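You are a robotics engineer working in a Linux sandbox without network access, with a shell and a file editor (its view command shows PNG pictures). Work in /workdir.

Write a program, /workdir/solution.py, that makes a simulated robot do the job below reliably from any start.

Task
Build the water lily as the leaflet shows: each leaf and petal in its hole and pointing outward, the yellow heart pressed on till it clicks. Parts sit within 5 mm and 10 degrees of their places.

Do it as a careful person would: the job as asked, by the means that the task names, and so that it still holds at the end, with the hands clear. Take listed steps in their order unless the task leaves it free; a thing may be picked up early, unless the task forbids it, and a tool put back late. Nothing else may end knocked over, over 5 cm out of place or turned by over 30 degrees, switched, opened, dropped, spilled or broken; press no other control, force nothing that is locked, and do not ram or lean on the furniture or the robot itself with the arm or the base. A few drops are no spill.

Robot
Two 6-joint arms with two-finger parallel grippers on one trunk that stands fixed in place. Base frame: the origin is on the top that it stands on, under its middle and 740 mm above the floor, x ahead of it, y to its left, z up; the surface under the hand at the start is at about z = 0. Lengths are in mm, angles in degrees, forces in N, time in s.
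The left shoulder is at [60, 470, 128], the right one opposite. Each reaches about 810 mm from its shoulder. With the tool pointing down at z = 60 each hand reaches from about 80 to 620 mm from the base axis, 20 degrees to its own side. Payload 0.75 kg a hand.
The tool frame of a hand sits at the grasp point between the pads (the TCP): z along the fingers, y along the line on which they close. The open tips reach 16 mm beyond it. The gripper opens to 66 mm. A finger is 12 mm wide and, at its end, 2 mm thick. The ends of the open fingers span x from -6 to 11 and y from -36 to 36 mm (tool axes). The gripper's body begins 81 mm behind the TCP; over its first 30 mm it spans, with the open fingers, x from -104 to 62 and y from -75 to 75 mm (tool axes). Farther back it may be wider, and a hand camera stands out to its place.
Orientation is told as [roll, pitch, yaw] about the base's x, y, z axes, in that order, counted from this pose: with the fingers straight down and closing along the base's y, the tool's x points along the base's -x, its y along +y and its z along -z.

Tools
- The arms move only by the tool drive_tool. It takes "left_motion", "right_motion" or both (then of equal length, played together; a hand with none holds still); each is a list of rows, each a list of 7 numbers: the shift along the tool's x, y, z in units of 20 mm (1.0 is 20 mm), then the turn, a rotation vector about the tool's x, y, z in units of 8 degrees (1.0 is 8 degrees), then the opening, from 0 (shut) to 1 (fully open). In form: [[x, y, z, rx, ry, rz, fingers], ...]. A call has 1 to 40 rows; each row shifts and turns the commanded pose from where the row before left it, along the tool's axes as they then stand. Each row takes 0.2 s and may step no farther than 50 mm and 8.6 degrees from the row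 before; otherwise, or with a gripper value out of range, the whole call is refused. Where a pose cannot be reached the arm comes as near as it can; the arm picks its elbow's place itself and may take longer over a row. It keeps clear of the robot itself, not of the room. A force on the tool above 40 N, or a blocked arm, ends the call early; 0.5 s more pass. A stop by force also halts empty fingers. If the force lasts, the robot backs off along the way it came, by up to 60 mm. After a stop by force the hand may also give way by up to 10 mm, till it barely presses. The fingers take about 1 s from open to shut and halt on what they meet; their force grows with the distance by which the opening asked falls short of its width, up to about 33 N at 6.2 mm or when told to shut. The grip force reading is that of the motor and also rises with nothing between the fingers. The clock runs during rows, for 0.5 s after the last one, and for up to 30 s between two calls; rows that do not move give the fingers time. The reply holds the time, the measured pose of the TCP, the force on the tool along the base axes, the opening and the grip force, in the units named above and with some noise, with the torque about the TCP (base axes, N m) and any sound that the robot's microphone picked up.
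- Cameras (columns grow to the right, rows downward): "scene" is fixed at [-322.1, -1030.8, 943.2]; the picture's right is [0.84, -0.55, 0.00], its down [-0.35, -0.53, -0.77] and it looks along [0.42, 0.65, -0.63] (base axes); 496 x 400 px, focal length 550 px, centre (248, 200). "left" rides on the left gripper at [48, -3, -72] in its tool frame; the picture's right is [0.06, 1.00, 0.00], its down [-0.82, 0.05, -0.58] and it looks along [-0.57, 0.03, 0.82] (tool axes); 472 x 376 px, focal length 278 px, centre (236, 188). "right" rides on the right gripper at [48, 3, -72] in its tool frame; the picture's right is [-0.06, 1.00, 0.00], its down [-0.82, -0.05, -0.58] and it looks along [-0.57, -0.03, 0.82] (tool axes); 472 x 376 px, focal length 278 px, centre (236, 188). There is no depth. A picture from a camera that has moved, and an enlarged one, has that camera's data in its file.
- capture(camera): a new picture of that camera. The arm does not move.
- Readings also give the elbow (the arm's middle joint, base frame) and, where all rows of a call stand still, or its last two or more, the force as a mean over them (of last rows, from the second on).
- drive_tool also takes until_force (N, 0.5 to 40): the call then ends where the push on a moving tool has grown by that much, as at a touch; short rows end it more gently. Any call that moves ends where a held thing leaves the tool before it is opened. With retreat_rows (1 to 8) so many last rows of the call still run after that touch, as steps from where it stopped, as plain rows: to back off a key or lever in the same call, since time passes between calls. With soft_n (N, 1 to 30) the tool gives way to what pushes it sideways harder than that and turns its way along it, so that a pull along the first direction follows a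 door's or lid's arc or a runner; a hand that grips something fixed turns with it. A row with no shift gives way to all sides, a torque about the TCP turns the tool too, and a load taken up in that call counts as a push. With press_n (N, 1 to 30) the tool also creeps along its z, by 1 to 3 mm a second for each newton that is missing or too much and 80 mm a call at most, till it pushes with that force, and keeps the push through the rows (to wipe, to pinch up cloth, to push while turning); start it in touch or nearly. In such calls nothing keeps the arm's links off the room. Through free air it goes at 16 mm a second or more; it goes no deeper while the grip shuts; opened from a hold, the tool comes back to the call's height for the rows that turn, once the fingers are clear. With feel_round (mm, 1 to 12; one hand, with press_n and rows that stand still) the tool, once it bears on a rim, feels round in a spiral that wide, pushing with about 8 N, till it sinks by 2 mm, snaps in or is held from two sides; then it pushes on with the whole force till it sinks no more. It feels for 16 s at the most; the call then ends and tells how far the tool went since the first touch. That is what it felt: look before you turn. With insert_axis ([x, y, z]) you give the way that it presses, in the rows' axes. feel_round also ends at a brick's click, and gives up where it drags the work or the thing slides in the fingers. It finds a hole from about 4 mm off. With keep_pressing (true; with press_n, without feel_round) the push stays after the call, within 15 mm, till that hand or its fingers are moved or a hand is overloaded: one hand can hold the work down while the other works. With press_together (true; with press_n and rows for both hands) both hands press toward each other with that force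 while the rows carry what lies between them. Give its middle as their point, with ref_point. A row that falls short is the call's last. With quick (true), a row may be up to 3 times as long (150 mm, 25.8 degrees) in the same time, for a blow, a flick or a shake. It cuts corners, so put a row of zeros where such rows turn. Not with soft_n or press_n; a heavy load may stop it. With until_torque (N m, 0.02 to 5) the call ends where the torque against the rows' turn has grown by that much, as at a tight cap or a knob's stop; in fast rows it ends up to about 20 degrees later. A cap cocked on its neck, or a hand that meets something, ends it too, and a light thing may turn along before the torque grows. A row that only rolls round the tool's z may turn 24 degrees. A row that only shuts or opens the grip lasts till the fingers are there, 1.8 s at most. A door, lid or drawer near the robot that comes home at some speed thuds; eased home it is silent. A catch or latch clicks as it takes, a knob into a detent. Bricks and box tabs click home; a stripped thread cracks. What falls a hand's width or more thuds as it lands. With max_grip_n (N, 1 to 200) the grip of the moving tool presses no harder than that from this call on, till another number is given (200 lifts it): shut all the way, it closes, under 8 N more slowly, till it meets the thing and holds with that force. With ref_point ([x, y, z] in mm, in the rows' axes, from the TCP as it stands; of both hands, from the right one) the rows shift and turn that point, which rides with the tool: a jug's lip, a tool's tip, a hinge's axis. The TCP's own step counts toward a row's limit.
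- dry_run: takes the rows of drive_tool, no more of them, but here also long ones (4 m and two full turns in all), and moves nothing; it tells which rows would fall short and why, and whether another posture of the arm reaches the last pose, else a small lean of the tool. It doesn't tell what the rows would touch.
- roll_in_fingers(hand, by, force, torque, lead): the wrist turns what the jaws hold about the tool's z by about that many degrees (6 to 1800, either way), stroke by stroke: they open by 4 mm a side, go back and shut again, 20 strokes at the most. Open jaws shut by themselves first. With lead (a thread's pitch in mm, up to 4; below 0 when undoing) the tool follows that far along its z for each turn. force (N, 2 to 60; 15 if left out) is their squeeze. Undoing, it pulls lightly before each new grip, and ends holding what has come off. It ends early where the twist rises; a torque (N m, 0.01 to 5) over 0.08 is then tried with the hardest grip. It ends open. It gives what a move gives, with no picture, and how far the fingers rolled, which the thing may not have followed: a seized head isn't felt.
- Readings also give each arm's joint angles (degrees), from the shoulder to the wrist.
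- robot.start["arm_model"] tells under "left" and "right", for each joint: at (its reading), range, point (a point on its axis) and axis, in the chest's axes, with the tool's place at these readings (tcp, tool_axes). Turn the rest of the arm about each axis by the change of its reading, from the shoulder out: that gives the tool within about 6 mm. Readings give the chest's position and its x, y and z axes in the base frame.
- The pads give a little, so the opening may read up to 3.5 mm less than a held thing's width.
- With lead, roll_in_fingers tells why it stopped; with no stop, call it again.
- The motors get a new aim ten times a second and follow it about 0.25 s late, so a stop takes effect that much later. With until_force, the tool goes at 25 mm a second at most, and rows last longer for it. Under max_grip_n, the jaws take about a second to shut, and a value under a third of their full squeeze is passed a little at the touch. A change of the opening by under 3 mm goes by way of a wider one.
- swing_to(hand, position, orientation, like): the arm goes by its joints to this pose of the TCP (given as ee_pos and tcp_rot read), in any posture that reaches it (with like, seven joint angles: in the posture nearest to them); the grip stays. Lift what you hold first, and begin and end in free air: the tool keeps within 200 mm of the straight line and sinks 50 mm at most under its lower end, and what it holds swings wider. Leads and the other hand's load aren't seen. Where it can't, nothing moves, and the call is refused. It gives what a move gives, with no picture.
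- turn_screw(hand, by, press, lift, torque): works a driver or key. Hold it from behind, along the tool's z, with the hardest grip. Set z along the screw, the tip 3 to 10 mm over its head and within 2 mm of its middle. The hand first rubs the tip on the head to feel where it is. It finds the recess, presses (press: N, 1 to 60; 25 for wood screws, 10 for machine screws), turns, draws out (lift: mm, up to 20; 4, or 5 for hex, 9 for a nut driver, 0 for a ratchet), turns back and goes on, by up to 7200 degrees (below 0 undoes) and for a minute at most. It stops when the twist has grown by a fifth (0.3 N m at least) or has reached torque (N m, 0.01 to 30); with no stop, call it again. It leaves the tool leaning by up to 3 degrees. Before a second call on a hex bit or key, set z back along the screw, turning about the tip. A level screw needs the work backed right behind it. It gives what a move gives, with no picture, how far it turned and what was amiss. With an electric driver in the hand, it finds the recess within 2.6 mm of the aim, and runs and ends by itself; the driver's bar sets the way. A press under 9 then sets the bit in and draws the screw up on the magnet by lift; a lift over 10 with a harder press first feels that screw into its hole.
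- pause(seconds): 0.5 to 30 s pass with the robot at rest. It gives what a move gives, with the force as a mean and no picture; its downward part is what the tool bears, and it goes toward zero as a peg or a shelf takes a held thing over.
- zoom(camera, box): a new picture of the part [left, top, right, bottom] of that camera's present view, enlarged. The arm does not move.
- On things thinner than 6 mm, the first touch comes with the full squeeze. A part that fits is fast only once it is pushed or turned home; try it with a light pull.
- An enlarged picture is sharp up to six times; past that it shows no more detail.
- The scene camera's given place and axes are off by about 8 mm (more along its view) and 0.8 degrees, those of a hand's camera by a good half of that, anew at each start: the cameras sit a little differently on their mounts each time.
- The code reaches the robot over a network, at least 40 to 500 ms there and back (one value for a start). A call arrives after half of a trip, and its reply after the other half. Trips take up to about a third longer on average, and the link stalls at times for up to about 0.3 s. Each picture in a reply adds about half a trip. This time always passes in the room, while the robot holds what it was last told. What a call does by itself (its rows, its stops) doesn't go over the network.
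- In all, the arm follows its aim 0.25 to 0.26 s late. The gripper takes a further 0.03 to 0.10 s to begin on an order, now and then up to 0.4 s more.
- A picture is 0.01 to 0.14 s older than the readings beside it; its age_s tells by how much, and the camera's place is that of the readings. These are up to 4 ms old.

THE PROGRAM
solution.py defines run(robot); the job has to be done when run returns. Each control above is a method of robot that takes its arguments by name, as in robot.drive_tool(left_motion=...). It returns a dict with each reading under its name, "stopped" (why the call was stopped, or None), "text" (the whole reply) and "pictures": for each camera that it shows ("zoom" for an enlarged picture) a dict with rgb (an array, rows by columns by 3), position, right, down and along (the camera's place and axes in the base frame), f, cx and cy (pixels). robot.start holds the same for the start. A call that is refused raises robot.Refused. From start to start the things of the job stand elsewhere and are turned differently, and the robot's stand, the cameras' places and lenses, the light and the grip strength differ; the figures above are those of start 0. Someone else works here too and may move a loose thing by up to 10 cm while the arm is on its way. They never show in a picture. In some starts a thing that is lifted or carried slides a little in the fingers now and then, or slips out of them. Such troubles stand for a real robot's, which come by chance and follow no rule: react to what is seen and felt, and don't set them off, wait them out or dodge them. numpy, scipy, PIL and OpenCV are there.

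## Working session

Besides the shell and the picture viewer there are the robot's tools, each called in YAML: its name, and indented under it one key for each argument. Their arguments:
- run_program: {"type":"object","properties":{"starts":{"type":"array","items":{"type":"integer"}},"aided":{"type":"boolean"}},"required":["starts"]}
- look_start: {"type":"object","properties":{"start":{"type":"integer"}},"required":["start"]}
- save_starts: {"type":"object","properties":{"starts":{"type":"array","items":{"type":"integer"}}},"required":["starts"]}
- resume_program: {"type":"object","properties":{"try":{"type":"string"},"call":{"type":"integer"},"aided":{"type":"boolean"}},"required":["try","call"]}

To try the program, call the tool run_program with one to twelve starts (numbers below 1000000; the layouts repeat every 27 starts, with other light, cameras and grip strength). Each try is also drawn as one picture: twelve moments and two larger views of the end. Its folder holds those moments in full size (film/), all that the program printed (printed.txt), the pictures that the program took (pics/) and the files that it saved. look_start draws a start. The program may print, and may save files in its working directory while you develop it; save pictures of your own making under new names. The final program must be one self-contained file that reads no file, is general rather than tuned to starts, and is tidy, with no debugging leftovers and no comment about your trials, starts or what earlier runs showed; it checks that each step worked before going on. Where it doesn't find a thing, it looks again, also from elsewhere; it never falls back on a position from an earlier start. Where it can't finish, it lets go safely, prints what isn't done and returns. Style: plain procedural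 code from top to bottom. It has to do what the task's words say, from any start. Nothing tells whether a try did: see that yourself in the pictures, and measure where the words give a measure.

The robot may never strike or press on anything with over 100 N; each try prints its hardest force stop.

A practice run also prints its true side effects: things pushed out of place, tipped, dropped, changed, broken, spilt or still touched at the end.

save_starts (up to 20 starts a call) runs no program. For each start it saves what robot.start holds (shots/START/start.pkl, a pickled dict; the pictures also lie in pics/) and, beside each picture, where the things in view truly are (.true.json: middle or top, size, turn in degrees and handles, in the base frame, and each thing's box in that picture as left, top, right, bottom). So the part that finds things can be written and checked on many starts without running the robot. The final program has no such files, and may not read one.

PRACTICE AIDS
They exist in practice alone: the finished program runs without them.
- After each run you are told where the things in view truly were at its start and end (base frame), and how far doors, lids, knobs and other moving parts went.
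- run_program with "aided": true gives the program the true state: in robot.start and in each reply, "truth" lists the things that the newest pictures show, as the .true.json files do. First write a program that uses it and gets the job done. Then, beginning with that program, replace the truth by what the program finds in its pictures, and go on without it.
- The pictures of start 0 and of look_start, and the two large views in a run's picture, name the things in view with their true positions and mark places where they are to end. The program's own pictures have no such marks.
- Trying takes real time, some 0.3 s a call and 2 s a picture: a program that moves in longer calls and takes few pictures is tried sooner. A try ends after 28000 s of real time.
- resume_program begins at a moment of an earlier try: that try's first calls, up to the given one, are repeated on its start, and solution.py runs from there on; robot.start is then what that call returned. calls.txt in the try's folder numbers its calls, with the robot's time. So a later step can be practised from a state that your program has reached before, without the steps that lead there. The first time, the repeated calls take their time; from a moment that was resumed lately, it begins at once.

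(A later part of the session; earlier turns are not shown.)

```bash
cd /workdir; cat src/a_base.py src/b_models.py src/c_vision.py
```

```text
"""Builds the water lily: three leaves, five large petals, five small petals, then the heart.

Things are found by fitting their edges to the pictures. Lengths are in mm, angles in degrees,
and poses are 4 x 4 matrices in the base frame unless a name says otherwise.
"""
from contextlib import suppress
from functools import lru_cache
from types import SimpleNamespace as Record

import cv2
import numpy as np
from scipy.optimize import least_squares
from scipy.spatial.transform import Rotation

# ---------------------------------------------------------------- geometry

UP = np.array([0.0, 0.0, 1.0])


def turn(axes, degrees):
    """One rotation, or a stack of them, from Euler angles."""
    shape = np.shape(degrees) if len(axes) == 1 else np.shape(degrees)[:-1]
    return Rotation.from_euler(axes, np.reshape(degrees, (-1, len(axes))), degrees=True).as_matrix().reshape(*shape, 3, 3)


def pose(rotation=np.eye(3), place=(0, 0, 0)):
    """One pose, or a stack of them."""
    out = np.zeros(np.broadcast_shapes(np.shape(rotation)[:-2], np.shape(place)[:-1]) + (4, 4))
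    out[..., :3, :3], out[..., :3, 3], out[..., 3, 3] = rotation, place, 1
    return out


def shift(x, y, z):
    return pose(place=(x, y, z))


def inverse(frame):
    return np.linalg.inv(frame)


def moved(frame, points):
    """Points of a frame, or of a stack of frames, in the parent's axes."""
    points = np.asarray(points, float)
    if points.ndim == 1:
        return frame[..., :3, :3] @ points + frame[..., :3, 3]
    return points @ np.swapaxes(frame[..., :3, :3], -1, -2) + frame[..., None, :3, 3]


def from_step(step):
    return pose(cv2.Rodrigues(np.radians(step[3:]))[0], step[:3])


def to_step(frame):
    """Shift and rotation vector of a pose."""
    spin = Rotation.from_matrix(frame[..., :3, :3]).as_rotvec(degrees=True)
    return np.concatenate([frame[..., :3, 3], spin], -1)


def length(vectors):
    return np.linalg.norm(vectors, axis=-1)


def unit(vectors):
    return vectors / (length(vectors)[..., None] + 1e-12)


def angle(a, b):
    return np.degrees(np.arccos(np.clip((unit(a) * unit(b)).sum(-1), -1, 1)))


def aligning(a, b):
    """The smallest rotation that takes direction a to direction b."""
    return Rotation.align_vectors([b], [a])[0].as_matrix()


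def heading(vector):
    return np.degrees(np.arctan2(vector[..., 1], vector[..., 0]))


def flat_pose(x, y, yaw):
    return pose(turn("z", yaw), (x, y, 0))


def ring(radius, z, count):
    around = np.arange(count) * 2 * np.pi / count
    return np.c_[radius * np.cos(around), radius * np.sin(around), np.full(count, float(z))]


def grid(*axes):
    return np.stack(np.meshgrid(*axes, indexing="ij"), -1).reshape(-1, len(axes)).astype(float)


def amended(record, **changes):
    return Record(**{**vars(record), **changes})


# ---------------------------------------------------------------- the shapes of the kit
# A leaf's or petal's frame lies where its peg meets its block: z up the block, y along the blade.
# The heart's frame lies in the middle of its foot, the pad's and a board's on the table.

BLOCK_LOW, BLOCK_HIGH, BEVEL = np.array([-6.52, -5.93, 0]), np.array([6.52, 5.93, 14.85]), 1.4
PEG_HALF, PEG_LENGTH, PEG_TAPER, HOLE_HALF = 4.47, 13.0, 1.25, 4.68
# Height of the blade's plane over the frame's origin, its slope, and half of its outline.
#BLADES
BLADES = {
    "leaf": (2.11, 6.0, [
        (1.9, 58.9), (3.9, 56.7), (5.6, 54.2), (7.4, 51.8), (9.2, 49.4), (10.9, 46.9), (12.4, 44.3),
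        (13.7, 41.5), (14.9, 38.8), (15.9, 36.0), (16.7, 33.0), (17.1, 30.1), (16.9, 27.1), (16.2, 24.1),
        (14.8, 21.4), (13.0, 19.0), (11.1, 16.7), (9.2, 14.4), (7.3, 12.1), (5.6, 9.7)]),
    "large petal": (5.78, 24.2, [
        (2.0, 60.0), (5.0, 59.0), (8.0, 57.7), (10.7, 56.1), (13.3, 54.3), (15.8, 52.3), (18.1, 50.2),
        (20.1, 47.7), (21.8, 44.8), (22.8, 41.8), (23.2, 38.6), (23.1, 35.5), (22.4, 32.5), (21.3, 29.7),
        (20.0, 27.0), (18.3, 24.5), (16.6, 22.0), (14.8, 19.6), (12.7, 17.5), (10.5, 15.3), (8.4, 13.2),
        (6.3, 10.9)]),
    "small petal": (3.49, 47.8, [
        (2.1, 51.1), (5.0, 49.9), (7.8, 48.3), (10.4, 46.5), (12.8, 44.5), (15.0, 42.2), (16.7, 39.4),
        (17.9, 36.4), (18.2, 33.2), (18.0, 30.0), (17.1, 27.1), (15.7, 24.3), (14.3, 21.6), (12.5, 19.1),
        (10.5, 16.9), (8.5, 14.7), (6.4, 12.5)]),
}
#END
HEART_STEM = [(7.95, 0.0), (8.55, 0.6), (8.55, 16.5)]
HEART_HEAD = [(8.55, 16.5), (13.6, 21.2), (13.6, 30.9), (8.5, 36.0)]
PAD_RADIUS, PAD_TOP, TIER_RADIUS, TIER_TOP, PIN_RADIUS, PIN_TOP = 79.0, 20.0, 38.0, 33.0, 3.9, 45.0
LILY_RADIUS = 125.0
# The leaflet's steps in order: kind, then radius, height and directions of its places on the pad.
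STEPS = [("leaf", 66.0, PAD_TOP, (0, 144, 216)),
         ("large petal", 50.0, PAD_TOP, (36, 108, 180, 252, 324)),
         ("small petal", 26.5, TIER_TOP, (0, 72, 144, 216, 288)),
         ("heart", 0.0, TIER_TOP, (0,))]
SEATS = [(kind, pose(turn("z", direction - 90)) @ shift(0, radius, z))
         for kind, radius, z, directions in STEPS for direction in directions]
# A leaf or petal droops a little in its hole.
SEATED = [frame if kind == "heart" else frame @ pose(turn("x", -1.5), (0, 0.2, 0.3)) for kind, frame in SEATS]
BOARD_HALF, BOARD_TOP, SOCKET_HALF, SOCKET_TOP = np.array([120.0, 110.0]), 8.0, 12.8, 23.0
SOCKETS = {"petal board": [(-80, -90), (0, -90), (80, -90), (-40, 25), (40, 25)],
           "leaf board": [(x, y) for x in (-90, -30, 30, 90) for y in (-85.2, 20)]}

# The leaflet's frame lies in the middle of its lower edge, with x toward its back.
LEAFLET_HALF = np.array([150.0, 210.0])
LEAFLET_FACE = pose(turn("y", -62)) @ shift(LEAFLET_HALF[0], 0, 0)


def line_edges(lines, count):
    """Edge points, tangents and weights along straight lines given by their ends."""
    lines = np.array(lines, float)
    run = lines[:, 1] - lines[:, 0]
    points = lines[:, None, 0] + run[:, None] * ((np.arange(count) + 0.7) / (count + 0.4))[:, None]
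    return points.reshape(-1, 3), np.repeat(unit(run), count, 0), np.ones(len(lines) * count)


def ring_edges(radius, z, count):
    points = ring(radius, z, count)
    return points, np.c_[-points[:, 1], points[:, 0], np.zeros(count)] / radius, np.ones(count)


def rectangle(frame, half_x, half_y):
    corners = moved(frame, np.array([[1, 1, 0], [-1, 1, 0], [-1, -1, 0], [1, -1, 0]]) * [half_x, half_y, 0])
    return list(zip(corners, np.roll(corners, 1, 0)))


def joined(*edge_sets):
    return tuple(np.concatenate(column) for column in zip(*edge_sets))


def only(edges, keep, weight=1.0):
    return edges[0][keep], edges[1][keep], edges[2][keep] * weight


def behind_box(points, eye, low, high):
    """Whether a box lies between each point and the eye."""
    way = eye - points + 1e-9
    a, b = (low - points) / way, (high - points) / way
    return np.maximum(np.minimum(a, b).max(1), 0) < np.maximum(a, b).min(1)


def behind_drum(points, eye, radius, top):
    """Whether an upright drum round the origin lies between each point and the eye."""
    way = (eye - points)[:, :2]
    last = np.maximum(top - points[:, 2], 0) / np.maximum(eye[2] - points[:, 2], 1)
    nearest = np.clip(-(points[:, :2] * way).sum(1) / (way * way + 1e-9).sum(1), 0, last)
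    return (last > 0) & (length(points[:, :2] + nearest[:, None] * way) < radius)


@lru_cache
def cube_edges():
    """Points on a unit cube's edges, with the edge's direction and its two faces' normals."""
    axes = np.eye(3)
    rows = [(t * axes[i] + a * axes[i - 1] + b * axes[i - 2], axes[i], a * axes[i - 1], b * axes[i - 2])
            for i in range(3) for a in (-1, 1) for b in (-1, 1) for t in (-0.75, -0.25, 0.25, 0.75)]
    return [np.array(column) for column in zip(*rows)]


def box_edges(low, high, bevel, eye):
    """A bevelled box's edges as the eye sees them; those of its outline count most."""
    points, tangents, face_a, face_b = cube_edges()
    points = (low + high) / 2 + points * ((high - low) / 2 - bevel)
    sight = unit(eye - points)
    a, b = (sight * face_a).sum(1), (sight * face_b).sum(1)
    outline = (a > 0) != (b > 0)
    out = np.where(outline[:, None], abs(b)[:, None] * face_a + abs(a)[:, None] * face_b, face_a + face_b)
    edges = points + bevel * unit(out), tangents, np.where(outline, 1.0, 0.5)
    return only(edges, outline | (np.minimum(a, b) > 0.15))


@lru_cache
def blade(kind):
    """The blade's frame and its outline, flat in that frame and in the part's frame."""
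    height, slope, half = BLADES[kind]
    frame = pose(turn("x", slope), (0, 0, height))
    flat = np.vstack([np.array(half)[::-1] * [-1, 1], half])
    outline = moved(frame, np.c_[flat, np.zeros(len(flat))])
    return Record(frame=frame, half=np.array(half)[::-1], outline=outline, tangents=unit(np.gradient(outline, axis=0)))


def behind_blade(kind, points, eye):
    """Whether the blade lies between each point and the eye."""
    sheet = blade(kind)
    points, eye = ((place - sheet.frame[:3, 3]) @ sheet.frame[:3, :3] for place in (points, eye))
    share = points[:, 2] / (points[:, 2] - eye[2] + 1e-9)
    cross = points + share[:, None] * (eye - points)
    return (share > 0) & (abs(cross[:, 0]) < np.interp(cross[:, 1], *sheet.half.T[::-1], left=0, right=0))


def behind_block(points, eye):
    return behind_box(points, eye, BLOCK_LOW - 0.3, BLOCK_HIGH + 0.3)


def petal_edges(kind, eye):
    """The edges of a leaf or petal that can be seen from the eye."""
    sheet = blade(kind)
    peg_low, peg_high = np.array([-PEG_HALF, -PEG_HALF, PEG_TAPER - PEG_LENGTH]), np.array([PEG_HALF, PEG_HALF, 0])
    peg = box_edges(peg_low, peg_high, 0.1, eye)
    stub = joined(box_edges(BLOCK_LOW, BLOCK_HIGH, BEVEL, eye), only(peg, ~behind_block(peg[0], eye), 0.8))
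    normal, sight = sheet.frame[:3, 2], unit(eye - sheet.outline)
    facing = np.sign((sight * np.cross(normal, sheet.tangents)).sum(1) * (sight @ normal))
    rim = (sheet.outline - np.outer(facing, normal) * (0 if kind == "leaf" else 0.4), sheet.tangents,
           np.minimum(1, 0.4 + 2 * abs(sight @ normal)))
    free = ~behind_block(rim[0], eye) & ~behind_box(rim[0], eye, peg_low, peg_high)
    return joined(only(stub, ~behind_blade(kind, stub[0], eye)), only(rim, free))


@lru_cache
def heart_bodies():
    return [np.vstack([ring(radius, z, 40) for radius, z in profile]) for profile in (HEART_STEM, HEART_HEAD)]


def heart_edges(eye):
    """The heart's outline as the eye sees it, and the near side of its head's upper rim."""
    sight = unit(eye - [0, 0, 20])
    across = unit(np.cross(sight, [0.01, 0.013, 1]))
    axes = np.array([across, np.cross(sight, across)]).T

    def flat(points):
        return np.float32(100 * (points - eye) @ axes / ((eye - points) @ sight)[:, None])

    loops = [body[cv2.convexHull(flat(body), returnPoints=False)[:, 0]] for body in heart_bodies()]
    rim = ring_edges(*HEART_HEAD[2], 36)
    found = [only(rim, (rim[0][:, :2] @ sight[:2] > 3) & (sight[2] > 0), 0.4)]
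    for loop, other in zip(loops, loops[::-1]):
        loop = np.vstack([loop, loop[:1]])
        run = np.r_[0, np.cumsum(length(np.diff(loop @ axes, axis=0)))]
        at = np.arange(0.5, run[-1] - 0.5, 1.7)
        before, after = (np.stack([np.interp(at + d, run, axis) for axis in loop.T], 1) for d in (-0.4, 0.4))
        free = [cv2.pointPolygonTest(flat(other), point.tolist(), True) < -0.3 for point in flat(after)]
        found.append(only(((before + after) / 2, unit(after - before), np.ones(len(at))), np.array(free)))
    return joined(*found)


def part_edges(kind):
    return heart_edges if kind == "heart" else lambda eye: petal_edges(kind, eye)


def seated_edges(kind):
    """A part's edges without its peg."""
    def edges(eye):
        found = part_edges(kind)(eye)
        return only(found, found[0][:, 2] > 0)
    return edges


def pad_edges(filled):
    """The edges of the pad, of its open holes and of the parts that sit on it."""
    holes = [line for seat, (kind, frame) in enumerate(SEATS) if kind != "heart" and seat not in filled
             for line in rectangle(frame, HOLE_HALF, HOLE_HALF)]
    fixed = [line_edges(holes, 4)] if holes else []
    seated = [(SEATS[seat][0], SEATED[seat]) for seat in filled]

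    def edges(eye):
        found = list(fixed)
        for radius, z, side, weight in ((PAD_RADIUS, 0.3, 1, 0.4), (PAD_RADIUS - 0.1, PAD_TOP - 1.4, -1, 0.6),
                                        (TIER_RADIUS, PAD_TOP, 1, 0.2), (TIER_RADIUS - 0.1, TIER_TOP - 1.4, 0, 0.3)):
            rim = ring_edges(radius, z, 90)
            facing = (unit(eye - rim[0])[:, :2] * rim[0][:, :2]).sum(1) / radius
            found.append(only(rim, (side * facing >= 0) & (facing > -0.7), weight))
        for kind, frame in seated:
            points, tangents, weights = seated_edges(kind)(moved(inverse(frame), eye))
            found.append((moved(frame, points), tangents @ frame[:3, :3].T, 0.15 * weights))
        found = joined(*found)
        covered = behind_drum(found[0], eye, TIER_RADIUS - 0.5, TIER_TOP - 0.5)
        covered |= behind_drum(found[0], eye, PIN_RADIUS + 0.5, PIN_TOP)
        for kind, frame in seated:
            if kind != "heart":
                local = moved(inverse(frame), found[0] + 3 * unit(eye - found[0])), moved(inverse(frame), eye)
                covered |= behind_blade(kind, *local) | behind_block(*local)
        return only(found, ~covered)
    return edges


def board_edges(name):
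    """A board's outline and the tops of its sockets."""
    tops = line_edges([line for x, y in SOCKETS[name] for half in (SOCKET_HALF, 5.15)
                       for line in rectangle(shift(x, y, SOCKET_TOP), half, half)], 3)
    rim = line_edges(rectangle(shift(0, 0, BOARD_TOP), *BOARD_HALF), 16)
    outward = np.sign(rim[0]) * (abs(rim[0]) > np.r_[BOARD_HALF - 0.1, 99])

    def edges(eye):
        facing = ((eye - rim[0]) * outward).sum(1) > 0
        return joined(tops, (rim[0] - np.outer(facing, BOARD_TOP * UP), rim[1], np.where(facing, 0.5, 1)))
    return edges


# ---------------------------------------------------------------- fitting edges to pictures

OPPONENTS = np.float32([[1.5, -1.5, 0], [0.5, 0.5, -1], [0.25, 0.25, 0.25]])


def make_view(picture, camera):
    """A picture, its camera's pose, and how strongly its colour changes in each direction."""
    rgb = cv2.GaussianBlur(picture["rgb"].astype(np.float32), (0, 0), 0.8)
    colours = cv2.transform(rgb, OPPONENTS)
    gain = 20 / (cv2.GaussianBlur(rgb.mean(2), (0, 0), 5)[..., None] + 40)
    dx, dy = cv2.Sobel(colours, -1, 1, 0) * gain, cv2.Sobel(colours, -1, 0, 1) * gain
    change = np.dstack([(dx * dx).sum(2), (dx * dy).sum(2), (dy * dy).sum(2)])
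    centre = np.array([picture["cx"], picture["cy"]]) - 0.5
    return Record(rgb=rgb, change=change, f=picture["f"], centre=centre, camera=camera,
                  hidden=np.zeros(rgb.shape[:2], np.uint8), colours={})


def pixels(view, points):
    local = moved(inverse(view.camera), points)
    return local[..., :2] / np.maximum(local[..., 2:], 1) * view.f + view.centre


def on_plane(view, pixel, z):
    """Where the rays through pixels meet a level plane."""
    flat = (np.asarray(pixel) - view.centre) / view.f
    ray = np.concatenate([flat, np.ones_like(flat[..., :1])], -1) @ view.camera[:3, :3].T
    return view.camera[:3, 3] + ray * (z - view.camera[2, 3]) / np.minimum(ray[..., 2:], -1e-3)


def in_sight(view, pixel):
    height, width = view.hidden.shape
    col, row = np.rint(pixel[..., 0]).astype(int), np.rint(pixel[..., 1]).astype(int)
    inside = (col > 2) & (col < width - 3) & (row > 2) & (row < height - 3)
    return inside & (view.hidden[row * inside, col * inside] == 0)


def hide(view, points, margin):
    """Marks what a convex body covers in the view, and a margin in mm round it."""
    local = moved(inverse(view.camera), points)
    ahead = local[:, 2] > 4
    if ahead.sum() > 2:
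        hull = cv2.convexHull(pixels(view, points[ahead]).round().astype(np.int32))
        cv2.fillConvexPoly(view.hidden, hull, 1)
        cv2.polylines(view.hidden, [hull], True, 1, 1 + int(2 * margin * view.f / local[:, 2].max()))


def without(view, bodies, margin=1.5):
    """A copy of the view in which these convex bodies are hidden."""
    view = amended(view, hidden=view.hidden.copy())
    for body in bodies:
        hide(view, body, margin)
    return view


def strength_across(change, nx, ny):
    across = change[..., 0] * nx * nx + 2 * change[..., 1] * nx * ny + change[..., 2] * ny * ny
    along = change[..., 0] + change[..., 2] - across
    return np.sqrt(np.maximum(across - 2 * along, 0))


def match_edges(view, frame, edges, reach):
    """For each model edge point in sight, the offset to the best picture edge within reach (mm)."""
    relative = inverse(view.camera) @ frame
    points, tangents, weights = edges(-relative[:3, 3] @ relative[:3, :3])
    local = moved(relative, points)
    pixel = local[:, :2] / np.maximum(local[:, 2:], 1) * view.f + view.centre
    keep = in_sight(view, pixel) & (local[:, 2] > 20)
    if keep.sum() < 3:
        return None
    points, local, pixel, weights = points[keep], local[keep], pixel[keep], weights[keep]
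    along = tangents[keep] @ relative[:3, :3].T
    flat = local[:, :2] / local[:, 2:]
    along = along[:, :2] - flat * along[:, 2:]
    weights = weights * np.minimum(1.5 * length(along), 1)
    normal = unit(along[:, ::-1] * [1, -1])
    scale = view.f / np.median(local[:, 2])
    span = max(reach * scale, 2.0)
    steps = np.linspace(-span, span, 2 * int(np.clip(span, 4, 30)) + 1)
    probe = (pixel[:, None] + steps[:, None] * normal[:, None]).astype(np.float32)
    change = cv2.remap(view.change, probe, None, cv2.INTER_LINEAR)
    strength = strength_across(change, normal[:, :1], normal[:, 1:])
    before, middle, after = strength[:, :-2], strength[:, 1:-1], strength[:, 2:]
    peaks = (middle >= before) & (middle > after) & (cv2.remap(view.hidden, probe, None, 0)[:, 1:-1] == 0)
    best = np.arange(len(pixel)), (peaks * middle / (middle + 8) * (1 - 0.5 * (steps[1:-1] / span) ** 2)).argmax(1)
    bend = np.minimum(before[best] + after[best] - 2 * middle[best], -1e-6)
    offset = steps[best[1] + 1] + (steps[1] - steps[0]) * np.clip((before[best] - after[best]) / bend / 2, -0.5, 0.5)
    sure = peaks[best] * middle[best] ** 2 / (middle[best] ** 2 + 6)
    push = np.c_[normal, -(normal * flat).sum(1)] * (view.f / scale / local[:, 2:]) @ relative[:3, :3]
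    return Record(offset=offset / scale, slope=np.c_[push, np.radians(np.cross(points, push))],
                  weight=weights, sure=sure, span=span / scale, pixel=1 / scale)


def fit_edges(views, frame, edges, reaches, prior=None, slack=(30, 30, 30, 30, 30, 30)):
    """Moves a pose till its edges lie on the pictures' edges, held to a prior pose by the slack.

    Gives the pose, the share of the edges in sight that were met, their amount, and how firmly
    the pictures fix each direction.
    """
    prior = frame if prior is None else prior
    hold = np.diag(1 / np.square(np.array(slack, float))) if np.ndim(slack) == 1 else slack
    met = amount = 0.0
    firmness = np.zeros((6, 6))
    for reach in reaches:
        firmness, pull = np.zeros((6, 6)), np.zeros(6)
        met = amount = 0.0
        for view in views:
            match = match_edges(view, frame, edges, reach)
            if match:
                trust = match.weight * match.sure / (1 + (match.offset / (0.3 * match.span)) ** 2)
                weighted = match.slope.T * trust / (0.5 * match.span) ** 2
                firmness += weighted @ match.slope
                pull += weighted @ match.offset
                near = np.exp(-0.5 * (match.offset / max(0.25, match.pixel)) ** 2)
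                met += (match.weight * match.sure * near).sum()
                amount += match.weight.sum()
        gap = inverse(frame) @ prior
        back = np.r_[gap[:3, 3], np.degrees(cv2.Rodrigues(gap[:3, :3])[0][:, 0])]
        frame = frame @ from_step(np.linalg.solve(firmness + hold, pull + hold @ back))
    return Record(pose=frame, share=met / max(amount, 1e-6), amount=amount, firmness=firmness)


def slide_over(view, points, tangents, weights, cell, reach):
    """Slides many guesses (edge points in the base frame) over the view by up to reach (mm).

    Gives each guess's best score and its shift.
    """
    depth = np.median(moved(inverse(view.camera), points[:, 0])[:, 2])
    size = max(cell * view.f / depth, 1.0)
    radius = int(reach * view.f / depth / size) + 1
    layers = []
    for direction in np.arange(8) * np.pi / 8:
        strength = strength_across(view.change, float(np.cos(direction)), float(np.sin(direction))) ** 2
        layers.append(cv2.dilate(strength / (strength + 25), np.ones((int(size) | 1,) * 2)))
    planes = []
    for layer in layers:
        layer = np.where(view.hidden, np.float32(0.25), layer)
        small = cv2.resize(layer, None, fx=1 / size, fy=1 / size, interpolation=cv2.INTER_AREA)
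        small = np.maximum(small, 0.6 * cv2.dilate(small, np.ones((3, 3))))
        planes.append(np.pad(small * 100, 2 * radius + 1, constant_values=25).astype(np.uint8))
    windows = np.lib.stride_tricks.sliding_window_view(np.array(planes), (2 * radius + 1,) * 2, (1, 2))
    pixel = pixels(view, points)
    layer = np.rint(heading(pixels(view, points + tangents) - pixel) / 22.5 + 4).astype(int) % 8
    weights = weights / weights.sum(1, keepdims=True)
    index = np.rint((pixel + 0.5) / size - 0.5).astype(int) + radius + 1
    index = np.clip(index, 0, [windows.shape[2] - 1, windows.shape[1] - 1])
    scores, places = [], []
    for first in range(0, len(pixel), 40):
        some = slice(first, first + 40)
        cut = windows[layer[some], index[some, :, 1], index[some, :, 0]]
        total = (np.float32(weights[some, None]) @ cut.reshape(*cut.shape[:2], -1).astype(np.float32))[:, 0]
        scores.append(total.max(1) / 100)
        places.append(total.argmax(1))
    row, col = np.divmod(np.concatenate(places), 2 * radius + 1)
    return np.concatenate(scores), (np.c_[col, row] - radius) * size * depth / view.f @ view.camera[:3, :2].T
```

```bash
cd /workdir/dev; python build.py x_dbg.py x_inj.py; cd ..; python -c "import solution"; cat src/d_arm.py src/e_room.py src/f_motion.py src/g_look.py
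```

```text
# ---------------------------------------------------------------- the arms
# Six joint angles: waist, shoulder, elbow, forearm roll, wrist pitch, wrist roll, all counted as
# the right arm counts them.

UPPER_ARM, FOREARM, HAND = np.array([59.55, 0.0, 300.0]), 300.0, 199.8
JOINT_LOW, JOINT_HIGH = np.array([-165, -95, 26, -100, 8, -172]), np.array([165, 66, 172, 100, 123, 172])
JOINT_EASE = np.array([10, 10, 24, 40, 22, 10])
DOWN = np.diag([-1.0, 1.0, -1.0])
FINGER_TIP, FULL_OPENING = np.array([4.1, 0.0, 16.1]), 66.0


def finger_edges(opening):
    """The outline of both fingers as their own camera sees it, in the tool frame."""
    lines = np.array([[(9.0, 1.57, 16.14), (16.2, 18.06, -20.4)], [(-0.84, -0.14, 16.14), (-20.0, 5.24, -36.0)],
                      [(9.0, -0.14, 16.14), (-0.84, -0.14, 16.14)]]) + [0, opening / 2, 0]
    return line_edges(np.vstack([lines, lines * [1, -1, 1]]), 12)


def hide_fingers(view, tool, opening):
    tip = [(9, -0.1, 16.2), (9, 1.6, 16.2), (-0.8, -0.1, 16.2), (19.2, 25.1, -36), (19.2, 5.2, -36),
           (-27, 6.8, -55), (-27, 30, -55)]
    root = [(25, 6, -42), (25, 45, -42), (19, 6, -34), (19, 45, -34), (-30, 7, -62), (-30, 45, -62),
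            (25, 7, -66), (25, 45, -66)]
    for side in (-1, 1):
        for body in (tip, root):
            hide(view, moved(tool, (np.array(body) + [0, opening / 2, 0]) * [1, side, 1]), 0.5)


def links(shoulder, joints):
    """The frames at the six joints, and the tool's."""
    joints = np.asarray(joints, float)
    frames, frame = [], pose(place=shoulder)
    for i, (axis, offset) in enumerate(zip("zyyxyx", ((0, 0, 0),) * 2 + (UPPER_ARM, (FOREARM, 0, 0)) + ((0, 0, 0),) * 2)):
        frame = frame @ pose(turn(axis, joints[..., i] - 90 * (i == 2)), offset)
        frames.append(frame)
    return frames + [frame @ pose(turn("y", 90), (HAND, 0, 0))]


def solve_joints(shoulder, tool):
    """Joint angles for a tool pose, or a stack of them; the elbow is straight where it is too far."""
    wrist = tool[..., :3, 3] - HAND * tool[..., :3, 2] - shoulder
    far, upper = length(wrist), length(UPPER_ARM)
    crook = 90 - heading(UPPER_ARM[[0, 2]])
    bend = np.degrees(np.arccos(np.clip((far ** 2 - upper ** 2 - FOREARM ** 2) / (2 * upper * FOREARM), -1, 1)))
    lift = np.degrees(np.arccos(np.clip((far ** 2 + upper ** 2 - FOREARM ** 2) / (2 * upper * far), -1, 1)))
    first = np.stack([heading(wrist), angle(wrist, UP) - lift - crook, bend + crook], -1)
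    forearm = turn("ZY", np.stack([first[..., 0], first[..., 1] + first[..., 2] - 90], -1))
    rest = np.swapaxes(forearm, -1, -2) @ tool[..., :3, :3] @ turn("y", -90)
    last = [np.arctan2(rest[..., 1, 0], -rest[..., 2, 0]), np.arccos(np.clip(rest[..., 0, 0], -1, 1)),
            np.arctan2(rest[..., 0, 1], rest[..., 0, 2])]
    return np.concatenate([first, np.degrees(np.stack(last, -1))], -1)


def arm_frames(arm, joints, errors=None):
    """Where the links truly are at these readings. The errors are those of the joints and the base."""
    errors = arm.errors if errors is None else errors
    base = shift(*arm.shoulder) @ from_step(errors[6:12])
    return [base @ frame for frame in links(np.zeros(3), joints + errors[:6])]


def tool_pose(arm, joints=None):
    return arm_frames(arm, arm.joints if joints is None else joints)[-1]


def camera_mount(arm, errors=None):
    return from_step((arm.errors if errors is None else errors)[12:]) @ arm.mount


def joints_for(arm, tool):
    """The readings at which the tool truly has this pose."""
    base = shift(*arm.shoulder) @ from_step(arm.errors[6:12])
    return solve_joints(np.zeros(3), inverse(base) @ tool) - arm.errors[:6]


def wrist_reach(joints):
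    """How far the wrist is ahead of the waist's axis."""
    shoulder, elbow = np.radians(joints[..., 1]), np.radians(joints[..., 2])
    return UPPER_ARM[0] * np.cos(shoulder) + UPPER_ARM[2] * np.sin(shoulder) + FOREARM * np.sin(shoulder + elbow)


def strain(arm, joints):
    """Zero for an easy posture, rising near mishaps and toward the joints' limits, endless beyond them."""
    room = np.minimum(joints - JOINT_LOW, JOINT_HIGH - joints)
    cost = np.square(np.maximum(1 - room / JOINT_EASE, 0)).sum(-1)
    cost += sum(6 * np.exp(-np.square(length(joints - mishap) / 20)) for mishap in arm.mishaps)
    return np.where((room.min(-1) > 0) & (wrist_reach(joints) > 60), cost, np.inf)


def levers(arm, joints, point):
    """How far a point that rides with the tool goes for a degree of each joint."""
    frames = arm_frames(arm, joints)
    return np.radians([np.cross(frame[:3, axis], moved(frames[-1], point) - frame[:3, 3])
                       for frame, axis in zip(frames, (2, 1, 1, 0, 1, 0))]).T


def sag_and_friction(joints):
    """How far the joints hang under their command, and how far they trail it when they move."""
    frames = links(np.zeros(3), joints * [0, 1, 1, 1, 1, 1])
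    elbow, wrist, tool = (frames[i][..., 0, 3] / 1000 for i in (2, 3, 6))
    load = wrist + 0.5 * (tool - wrist)
    sag = np.stack([0 * load, 1.9 * load + 0.6 * elbow, 2.1 * (load - elbow),
                    -0.25 * np.cross(frames[3][..., :3, 0], frames[6][..., :3, 2])[..., 2],
                    -0.45 * np.cross(frames[4][..., :3, 1], frames[6][..., :3, 2])[..., 2], 0 * load], -1)
    return sag, np.array([0.27, 0.1, 0.15, 0.1, 0.08, 0.28]) + abs(sag) * [0, 0.58, 0.55, 0.3, 0.3, 0]


# ---------------------------------------------------------------- keeping clear of things
# A solid is a box whose upright corners may be rounded. The hand is a set of balls.

def solid(frame, half_x, half_y, low, high, rounding=0.0):
    return Record(frame=frame @ shift(0, 0, (low + high) / 2), half=np.array([half_x, half_y, (high - low) / 2]),
                  rounding=rounding)


def drum(frame, radius, low, high):
    return solid(frame, radius, radius, low, high, radius)


BLANKET = solid(pose(), 2000, 2000, 0, 72)  # Nothing of the kit stands higher.


def part_solids(kind, frame):
    """A part's solids; that of the blade takes in some of the space under it."""
    if kind == "heart":
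        return [drum(frame, max(profile)[0], profile[0][1], profile[-1][1]) for profile in (HEART_STEM, HEART_HEAD)]
    sheet = blade(kind)
    (width, tip), root, under = sheet.half.max(0), sheet.half[0, 1], -12 * (frame @ sheet.frame)[2, 2]
    return [solid(frame, *BLOCK_HIGH[:2], 0, BLOCK_HIGH[2]), solid(frame, PEG_HALF, PEG_HALF, -PEG_LENGTH, 0),
            solid(frame @ sheet.frame @ shift(0, (root + tip) / 2, 0), width, (tip - root) / 2,
                  min(under, -1), max(under, 1), width)]


@lru_cache
def part_points(kind):
    """Points that span a part."""
    if kind == "heart":
        return np.vstack(heart_bodies())[::4]
    return np.vstack([grid(*zip(BLOCK_LOW, BLOCK_HIGH)),
                      grid((-PEG_HALF, PEG_HALF), (-PEG_HALF, PEG_HALF), (1 - PEG_LENGTH,)), blade(kind).outline])


def pad_solids(frame):
    return [drum(frame, PAD_RADIUS, 0, PAD_TOP), drum(frame, TIER_RADIUS, 0, TIER_TOP), drum(frame, PIN_RADIUS, 0, PIN_TOP)]


def obstacles(job, but=None):
    """The robot's mast and feet, the walls by the table and what stands on it, but for one part."""
    solids = [drum(pose(), 46, 0, 85), drum(pose(turn("y", -25), (0, 0, 60)), 30, 0, 800),
              solid(shift(job.table.far + 200, 0, 0), 200, 1000, -500, 1000),
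              solid(shift(0, job.table.left + 200, 0), 1000, 200, -500, 1000)]
    for arm in job.arms:
        foot = shift(*arm.shoulder[:2] + arm.errors[6:8], 0)
        solids += [drum(foot, 106, 0, 22), drum(foot, 68, 0, 160), solid(foot @ shift(-110, 0, 0), 100, 55, 0, 85)]
    for name, frame in job.fixtures.items():
        if name == "pad":
            solids += pad_solids(frame)
            solids += [piece for seat in job.filled for piece in part_solids(SEATS[seat][0], frame @ SEATED[seat])]
        elif name == "leaflet":
            solids += [solid(frame @ LEAFLET_FACE, *LEAFLET_HALF + 6, -170, 6)]
        else:
            solids += [solid(frame, *BOARD_HALF, 0, BOARD_TOP)]
            solids += [solid(frame @ shift(x, y, 0), SOCKET_HALF, SOCKET_HALF, 0, SOCKET_TOP) for x, y in SOCKETS[name]]
    return solids + [piece for part in job.parts if part is not but for piece in part_solids(part.kind, part.pose)]


def keep_out(job, arm):
    """The wide berth that the robot gives its mast and its arms' feet, and the other arm's parking space."""
    solids = [drum(shift(8, 0, 0), 55, 0, 90), drum(pose(turn("y", -20), (8, 0, 60)), 42, 0, 800)]
    for other in job.arms:
        foot = shift(*other.shoulder[:2], 0)
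        solids += [drum(foot, radius, 0, top) for radius, top in ((115, 60), (100, 100), (70, 160))]
        if other is not arm:
            solids.append(solid(foot, 260, 85, 220, 600))
    return solids


def airspace(job, arm):
    return [BLANKET] + obstacles(job, arm.held) + keep_out(job, arm)


def gaps(solids, points, sizes=0.0, cap=20.0, floor=True):
    """Each ball's distance from the table or the nearest solid, up to the cap."""
    flat = points.reshape(-1, 3)
    limit = np.broadcast_to(sizes, points.shape[:-1]).ravel() + float(cap)
    nearest = np.minimum(flat[:, 2] if floor else np.inf, limit)
    low, high = np.ascontiguousarray(flat.T - limit), np.ascontiguousarray(flat.T + limit)
    bounds = low.min(1, initial=np.inf), high.max(1, initial=-np.inf)
    for piece in solids:
        middle, extent = piece.frame[:3, 3], abs(piece.frame[:3, :3]) @ piece.half
        if (bounds[0] < middle + extent).all() and (bounds[1] > middle - extent).all():
            near = np.flatnonzero(((low < (middle + extent)[:, None]) & (high > (middle - extent)[:, None])).all(0))
            x, y, z = (abs((flat[near] - middle) @ piece.frame[:3, :3]) - piece.half + piece.rounding).T
            side = np.where((x > 0) & (y > 0), np.hypot(x, y), np.maximum(x, y))
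            nearest[near] = np.minimum(nearest[near], np.maximum(side, z) - piece.rounding)
    return nearest.reshape(points.shape[:-1]) - sizes


@lru_cache
def hand_balls(opening):
    """Balls that cover the hand, in the tool frame: middles and sizes."""
    balls = [(0, 0, z, 42) for z in (-130, -165, -200)] + [(54, 0, -80, 14), (45, 0, -100, 18)]
    balls += [(x, y, -86, 8) for x in (-17, 26) for y in np.linspace(-71, 71, 7)]
    balls += [(x, y, z, 8) for x, z in ((-45, -95), (-70, -95), (-97, -96), (-107, -116)) for y in (-18, 18)]
    for z in (16.1, 13, 9, 4, *range(-2, -59, -7)):
        back, front, inner, outer = (np.interp(z, (-58, -36, 16.1), sizes) for sizes in
                                     ((-28, -20, -0.8), (25, 19.2, 9), (7, 5.2, 0), (42, 25, 1.6)))
        balls += [(x, side * (opening / 2 + y), z, (16.1 - z) / 30) for side in (-1, 1)
                  for x, y in ((back, inner), (front, inner), (back, outer), (front, outer), ((back + front) / 2, outer))]
    return np.array(balls)[:, :3], np.array(balls)[:, 3]


def hand_gap(solids, tools, opening, cap=20.0, floor=True):
    middles, sizes = hand_balls(round(opening))
    return gaps(solids, moved(tools, middles), sizes, cap, floor).min(-1)


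def forearm_gap(solids, arm, joints):
    return gaps(solids, moved(arm_frames(arm, joints)[3], grid(np.arange(-FOREARM, 1, 30), [0], [0])), 36).min(-1)


def berth(job, arm, joints):
    """How far the arm is from where the robot would halt it; the robot goes by its readings and by open fingers."""
    body = keep_out(job, arm)
    return np.minimum(hand_gap(body, links(arm.shoulder, joints)[-1], FULL_OPENING, floor=False), forearm_gap(body, arm, joints))


def arm_gap(solids, arm, joints):
    """How far the forearm, the hand, open or as it is, and what it holds are from the nearest thing."""
    tools = tool_pose(arm, joints)
    found = [forearm_gap(solids, arm, joints), hand_gap(solids, tools, arm.opening), hand_gap(solids, tools, FULL_OPENING)]
    if arm.held:
        found.append(gaps(solids, moved(tools @ arm.grasp, part_points(arm.held.kind))).min(-1))
    return np.min(found, 0)


# ---------------------------------------------------------------- moving

PARKED = np.array([0.0, -50, 125, 0, 85, 0])
ROW_UNITS = np.array([20, 20, 20, 8, 8, 8])


class Setback(Exception):
    """A step that did not work."""


def read_arms(job, reply):
    for arm in job.arms:
        tool = pose(turn("xyz", reply[arm.name + "_tcp_rot"]) @ DOWN, reply[arm.name + "_ee_pos"])
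        arm.joints, arm.opening = solve_joints(arm.shoulder, tool), reply[arm.name + "_opening"]


def anchor(job, arm):
    """Gives the arm an absolute command where it stands, since rows only add to the last command."""
    joints = arm.joints - sag_and_friction(arm.joints)[0]
    tool = links(arm.shoulder, joints)[-1]
    angles = Rotation.from_matrix(tool[:3, :3] @ DOWN).as_euler("xyz", degrees=True)
    like = np.insert(joints * ([-1, 1, 1, -1, 1, -1] if arm.name == "left" else 1), 2, 0)
    if berth(job, arm, joints) > 0:
        with suppress(job.robot.Refused):
            read_arms(job, job.robot.swing_to(hand=arm.name, position=tool[:3, 3].tolist(),
                                              orientation=angles.tolist(), like=like.tolist()))
            arm.command, arm.trim = tool, np.zeros(6)


def play(job, arm, aims):
    """Commands these joint angles, one set a row; a row that would be too long is cut up."""
    aims = np.vstack([solve_joints(arm.shoulder, arm.command), aims])
    while True:
        tools = links(arm.shoulder, aims)[-1]
        steps = to_step(inverse(tools[:-1]) @ tools[1:])
        long = np.flatnonzero((length(steps[:, :3]) > 48) | (length(steps[:, 3:]) > 8.2))
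        if not len(long):
            break
        aims = np.insert(aims, long + 1, (aims[long] + aims[long + 1]) / 2, 0)
    rows = np.c_[steps / ROW_UNITS, np.full(len(steps), np.clip(arm.grip / FULL_OPENING, 0, 1))]
    for first in range(0, len(rows), 40):
        reply = job.robot.drive_tool(**{arm.name + "_motion": rows[first:first + 40].tolist()})
        read_arms(job, reply)
        job.clicked |= any(sound in str(reply.get("heard")) for sound in ("snap", "click"))
        arm.command = tools[:first + 41][-1]
        if reply["stopped"] or any("out of reach" in key for key in reply):
            arm.command = links(arm.shoulder, arm.joints - sag_and_friction(arm.joints)[0] / 2)[-1]
            raise Setback(f"the {arm.name} arm {reply['stopped'] or 'fell short'}")


def follow(job, arm, path):
    """Runs through joint angles, leading each joint by its sag and friction, and ends at ease."""
    path = np.vstack([path, path[-1:], path[-1:]])
    sag, friction = sag_and_friction(path)
    ways = np.clip(np.diff(path, axis=0, prepend=[arm.joints]) * len(path) / 0.1, -1, 1)
    ways[-2] = ways[-3]
    play(job, arm, path - sag + arm.trim + ways * friction)


def spaced(arm, path, stride):
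    """A fine path cut into rows of up to this many mm, eased at both ends."""
    tools = tool_pose(arm, path)
    steps = to_step(inverse(tools[:-1]) @ tools[1:])
    run = np.r_[0, np.cumsum(np.maximum(length(steps[:, :3]) / stride, length(steps[:, 3:]) / min(stride, 6)) + 1e-6)]
    count = int(run[-1] + 2.5)
    speeds = np.minimum(np.minimum(np.arange(count) / 2 + 0.5, np.arange(count)[::-1] / 3 + 0.33), 1)
    return np.stack([np.interp(np.cumsum(speeds) / speeds.sum() * run[-1], run, joint) for joint in path.T], 1)


def go_straight(job, arm, tool, stride):
    """Takes the tool to a pose on a straight line."""
    start = tool_pose(arm)
    line = start @ [from_step(step) for step in np.linspace(np.zeros(6), to_step(inverse(start) @ tool), 11)]
    follow(job, arm, spaced(arm, np.clip(joints_for(arm, line), JOINT_LOW - 2, JOINT_HIGH + 2), stride))


def reared(arm, joints):
    """The posture raised at the shoulder till the hand is over everything loose on the table."""
    postures = joints - np.outer(np.arange(0, 45, 0.5), [0, 1, 0, 0, 0, 0])
    return postures[np.argmax(arm_gap([BLANKET], arm, postures) > 12)]


def travel(job, arm, goal):
    """Takes the arm to a posture through free air, leaning back or forth on the way as far as it has to."""
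    start, end, share = reared(arm, arm.joints), reared(arm, goal), np.linspace(0, 1, 41)[:, None]
    hump = np.minimum(5 * np.minimum(share, 1 - share), 1)
    paths = np.clip([start + (end - start) * share + hump * [0, -rear, fold * rear, 0, 0, 0]
                     for rear in (0, 2, 5, 10, -8, 20, -18, 35, 50) for fold in (0.3, 1)], JOINT_LOW - 2, JOINT_HIGH + 2)
    gap = np.minimum(arm_gap(airspace(job, arm), arm, paths), 3 * (wrist_reach(paths) - 50))
    wanted = np.minimum(np.where(share < 0.5, gap[0, 0], gap[0, -1]) - 3, 10) * (1 - hump) + 10 * hump
    path = paths[np.argmin(np.maximum(wanted.T - gap, 0).sum(1))]
    legs = [(np.linspace(arm.joints, start), 20), (path, 36), (np.linspace(end, goal), 20)]
    follow(job, arm, np.vstack([spaced(arm, leg, stride) for leg, stride in legs if abs(leg[0] - leg[-1]).max() > 1] + [goal]))


def settle(job, arm, tool, point, within):
    """Nudges the arm till a point of the tool is where this pose puts it; the wrist does the last bit."""
    for patience in np.linspace(1, 1.8, 7):
        miss = moved(tool, point) - moved(tool_pose(arm), point)
        change = joints_for(arm, tool) - arm.joints
        if max(length(miss / within), length(to_step(inverse(tool) @ tool_pose(arm))[3:])) < patience:
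            break
        lever = levers(arm, arm.joints, point) / np.array(within)[:, None]
        moving = (abs(change) > 0.4) | [False, abs(miss[2]) > 0.7 * within[2], False, True, True, False]
        change[~moving] = 0
        change[moving] += np.linalg.solve(lever[:, moving].T @ lever[:, moving] + np.eye(moving.sum()),
                                          lever[:, moving].T @ (miss / within - lever @ change))
        goal = arm.joints + change
        follow(job, arm, goal[None])
        arm.trim += 0.35 * np.clip(goal - arm.joints, -0.6, 0.6)


def set_grip(job, arm, opening):
    arm.grip = opening
    play(job, arm, np.tile(solve_joints(arm.shoulder, arm.command), (3, 1)))


def parked(arm):
    return abs(arm.joints - PARKED).max() < 5


def park(job, arm):
    """Folds the arm up over its own base."""
    if not parked(arm):
        travel(job, arm, PARKED)


def take_turn(job, arm):
    for other in job.arms:
        if other is not arm:
            park(job, other)


# ---------------------------------------------------------------- looking with the hands

def colour_cast(picture):
    """How much redder and yellower than plain wood the table looks to this camera."""
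    rgb = picture["rgb"].reshape(-1, 3) + 10.0
    wood = rgb[(rgb[:, 0] > 1.08 * rgb[:, 1]) & (rgb[:, 1] > 1.15 * rgb[:, 2]) & (rgb[:, 0] > 100) & (rgb[:, 0] < 245)]
    return np.median(np.log(wood[:, :2] / wood[:, 1:]), 0) - (0.2, 0.3) if len(wood) > 2000 else np.zeros(2)


def start_arm(robot, name, shoulder):
    """An arm's record, with its camera's mount measured from the fingers in its first picture."""
    picture, opening = robot.start["pictures"][name], robot.start[name + "_opening"]
    tool = pose(turn("xyz", robot.start[name + "_tcp_rot"]) @ DOWN, robot.start[name + "_ee_pos"])
    axes = Rotation.from_matrix(np.transpose([picture["right"], picture["down"], picture["along"]])).as_matrix()
    told = inverse(pose(axes, picture["position"])) @ tool
    view, edges = make_view(picture, pose()), finger_edges(opening)
    points, tangents, weights = only(edges, edges[0][:, 2] > -5)
    fits = []
    for guess in pose(place=grid([0], [0], range(-12, 13, 4))) @ told:
        _, shifts = slide_over(view, moved(guess, points)[None], (tangents @ guess[:3, :3].T)[None], weights[None], 1, 14)
        fits.append(fit_edges([view], shift(*shifts[0]) @ guess, lambda eye: edges, (3, 3, 2, 2, 1, 1, 0.5),
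                              told, (5, 5, 5, 0.4, 0.4, 0.4)))
    return Record(name=name, shoulder=np.array(shoulder, float), mount=inverse(best_fit(fits).pose),
                  errors=np.zeros(18), joints=solve_joints(shoulder, tool), command=tool, trim=np.zeros(6),
                  opening=opening, grip=FULL_OPENING, held=None, grasp=None, taken_at=None, fumbled=False,
                  mishaps=[], cast=colour_cast(picture))


def best_fit(fits):
    return max(fits, key=lambda fit: fit.share)


def hand_view(arm, picture):
    tool = tool_pose(arm)
    view = make_view(picture, tool @ camera_mount(arm))
    view.arm, view.joints = arm, arm.joints
    hide_fingers(view, tool, arm.opening)
    return view


def without_loose(job, view, but=None):
    return without(view, [moved(part.pose, part_points(part.kind)) for part in job.parts if part is not but])


def snap(job, arm, target=None, radius=0.0):
    """A picture from the hand; with a target, enlarged to show so many mm round it."""
    if target is None:
        return hand_view(arm, job.robot.capture(camera=arm.name)["pictures"][arm.name])
    lens = job.robot.start["pictures"][arm.name]
    middle = np.array([lens["cx"], lens["cy"]])
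    local = moved(inverse(tool_pose(arm) @ camera_mount(arm)), target)
    half = middle * np.clip(radius * lens["f"] / max(local[2], 1) / middle[1], 1 / 6, 1)
    at = np.clip(middle + local[:2] * lens["f"] / max(local[2], 1), half, 2 * middle - half)
    box = np.rint(np.r_[at - half, at + half]).astype(int).tolist()
    return hand_view(arm, job.robot.zoom(camera=arm.name, box=box)["pictures"]["zoom"])


def look_posture(job, arm, target, distance, side, apart, roll):
    """The cost and joints of the easiest posture that looks at a target from so many degrees off a side."""
    spins = turn("ZYZ", grid(range(0, 360, 30), (1, 12, 24, 36, 48), range(0, 360, 30))) @ turn("x", 180)
    cameras = np.concatenate([pose(spins, target - spins[:, :, 2] * distance * far) for far in (1, 1.3)])
    joints = joints_for(arm, cameras @ inverse(camera_mount(arm)))
    near = arm.joints if roll is None else np.r_[arm.joints[:5], roll]
    cost = (strain(arm, joints) + ((angle(-cameras[:, :3, 2], side) - apart) / 14) ** 2 + length(joints - near) / 60
            + 5 * (length(cameras[:, :3, 3] - target) / distance - 1))
    for some in np.array_split(np.argsort(cost), 10):
        clear = some[arm_gap(airspace(job, arm), arm, joints[some]) > 15]
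        if len(clear):
            return Record(arm=arm, cost=cost[clear[0]], joints=joints[clear[0]])
    return Record(cost=np.inf)


def cheapest(plans):
    return min(plans, key=lambda plan: plan.cost, default=Record(cost=np.inf))


def look_at(job, arms, target, distance, side=UP, apart=0, roll=None):
    """Points the camera of the best placed empty hand at a target. Gives that arm, or None."""
    plan = cheapest(look_posture(job, arm, target, distance, side, apart, roll) for arm in arms if not arm.held)
    if np.isinf(plan.cost):
        return None
    take_turn(job, plan.arm)
    plan.arm.grip = FULL_OPENING
    travel(job, plan.arm, plan.joints)
    return plan.arm
```

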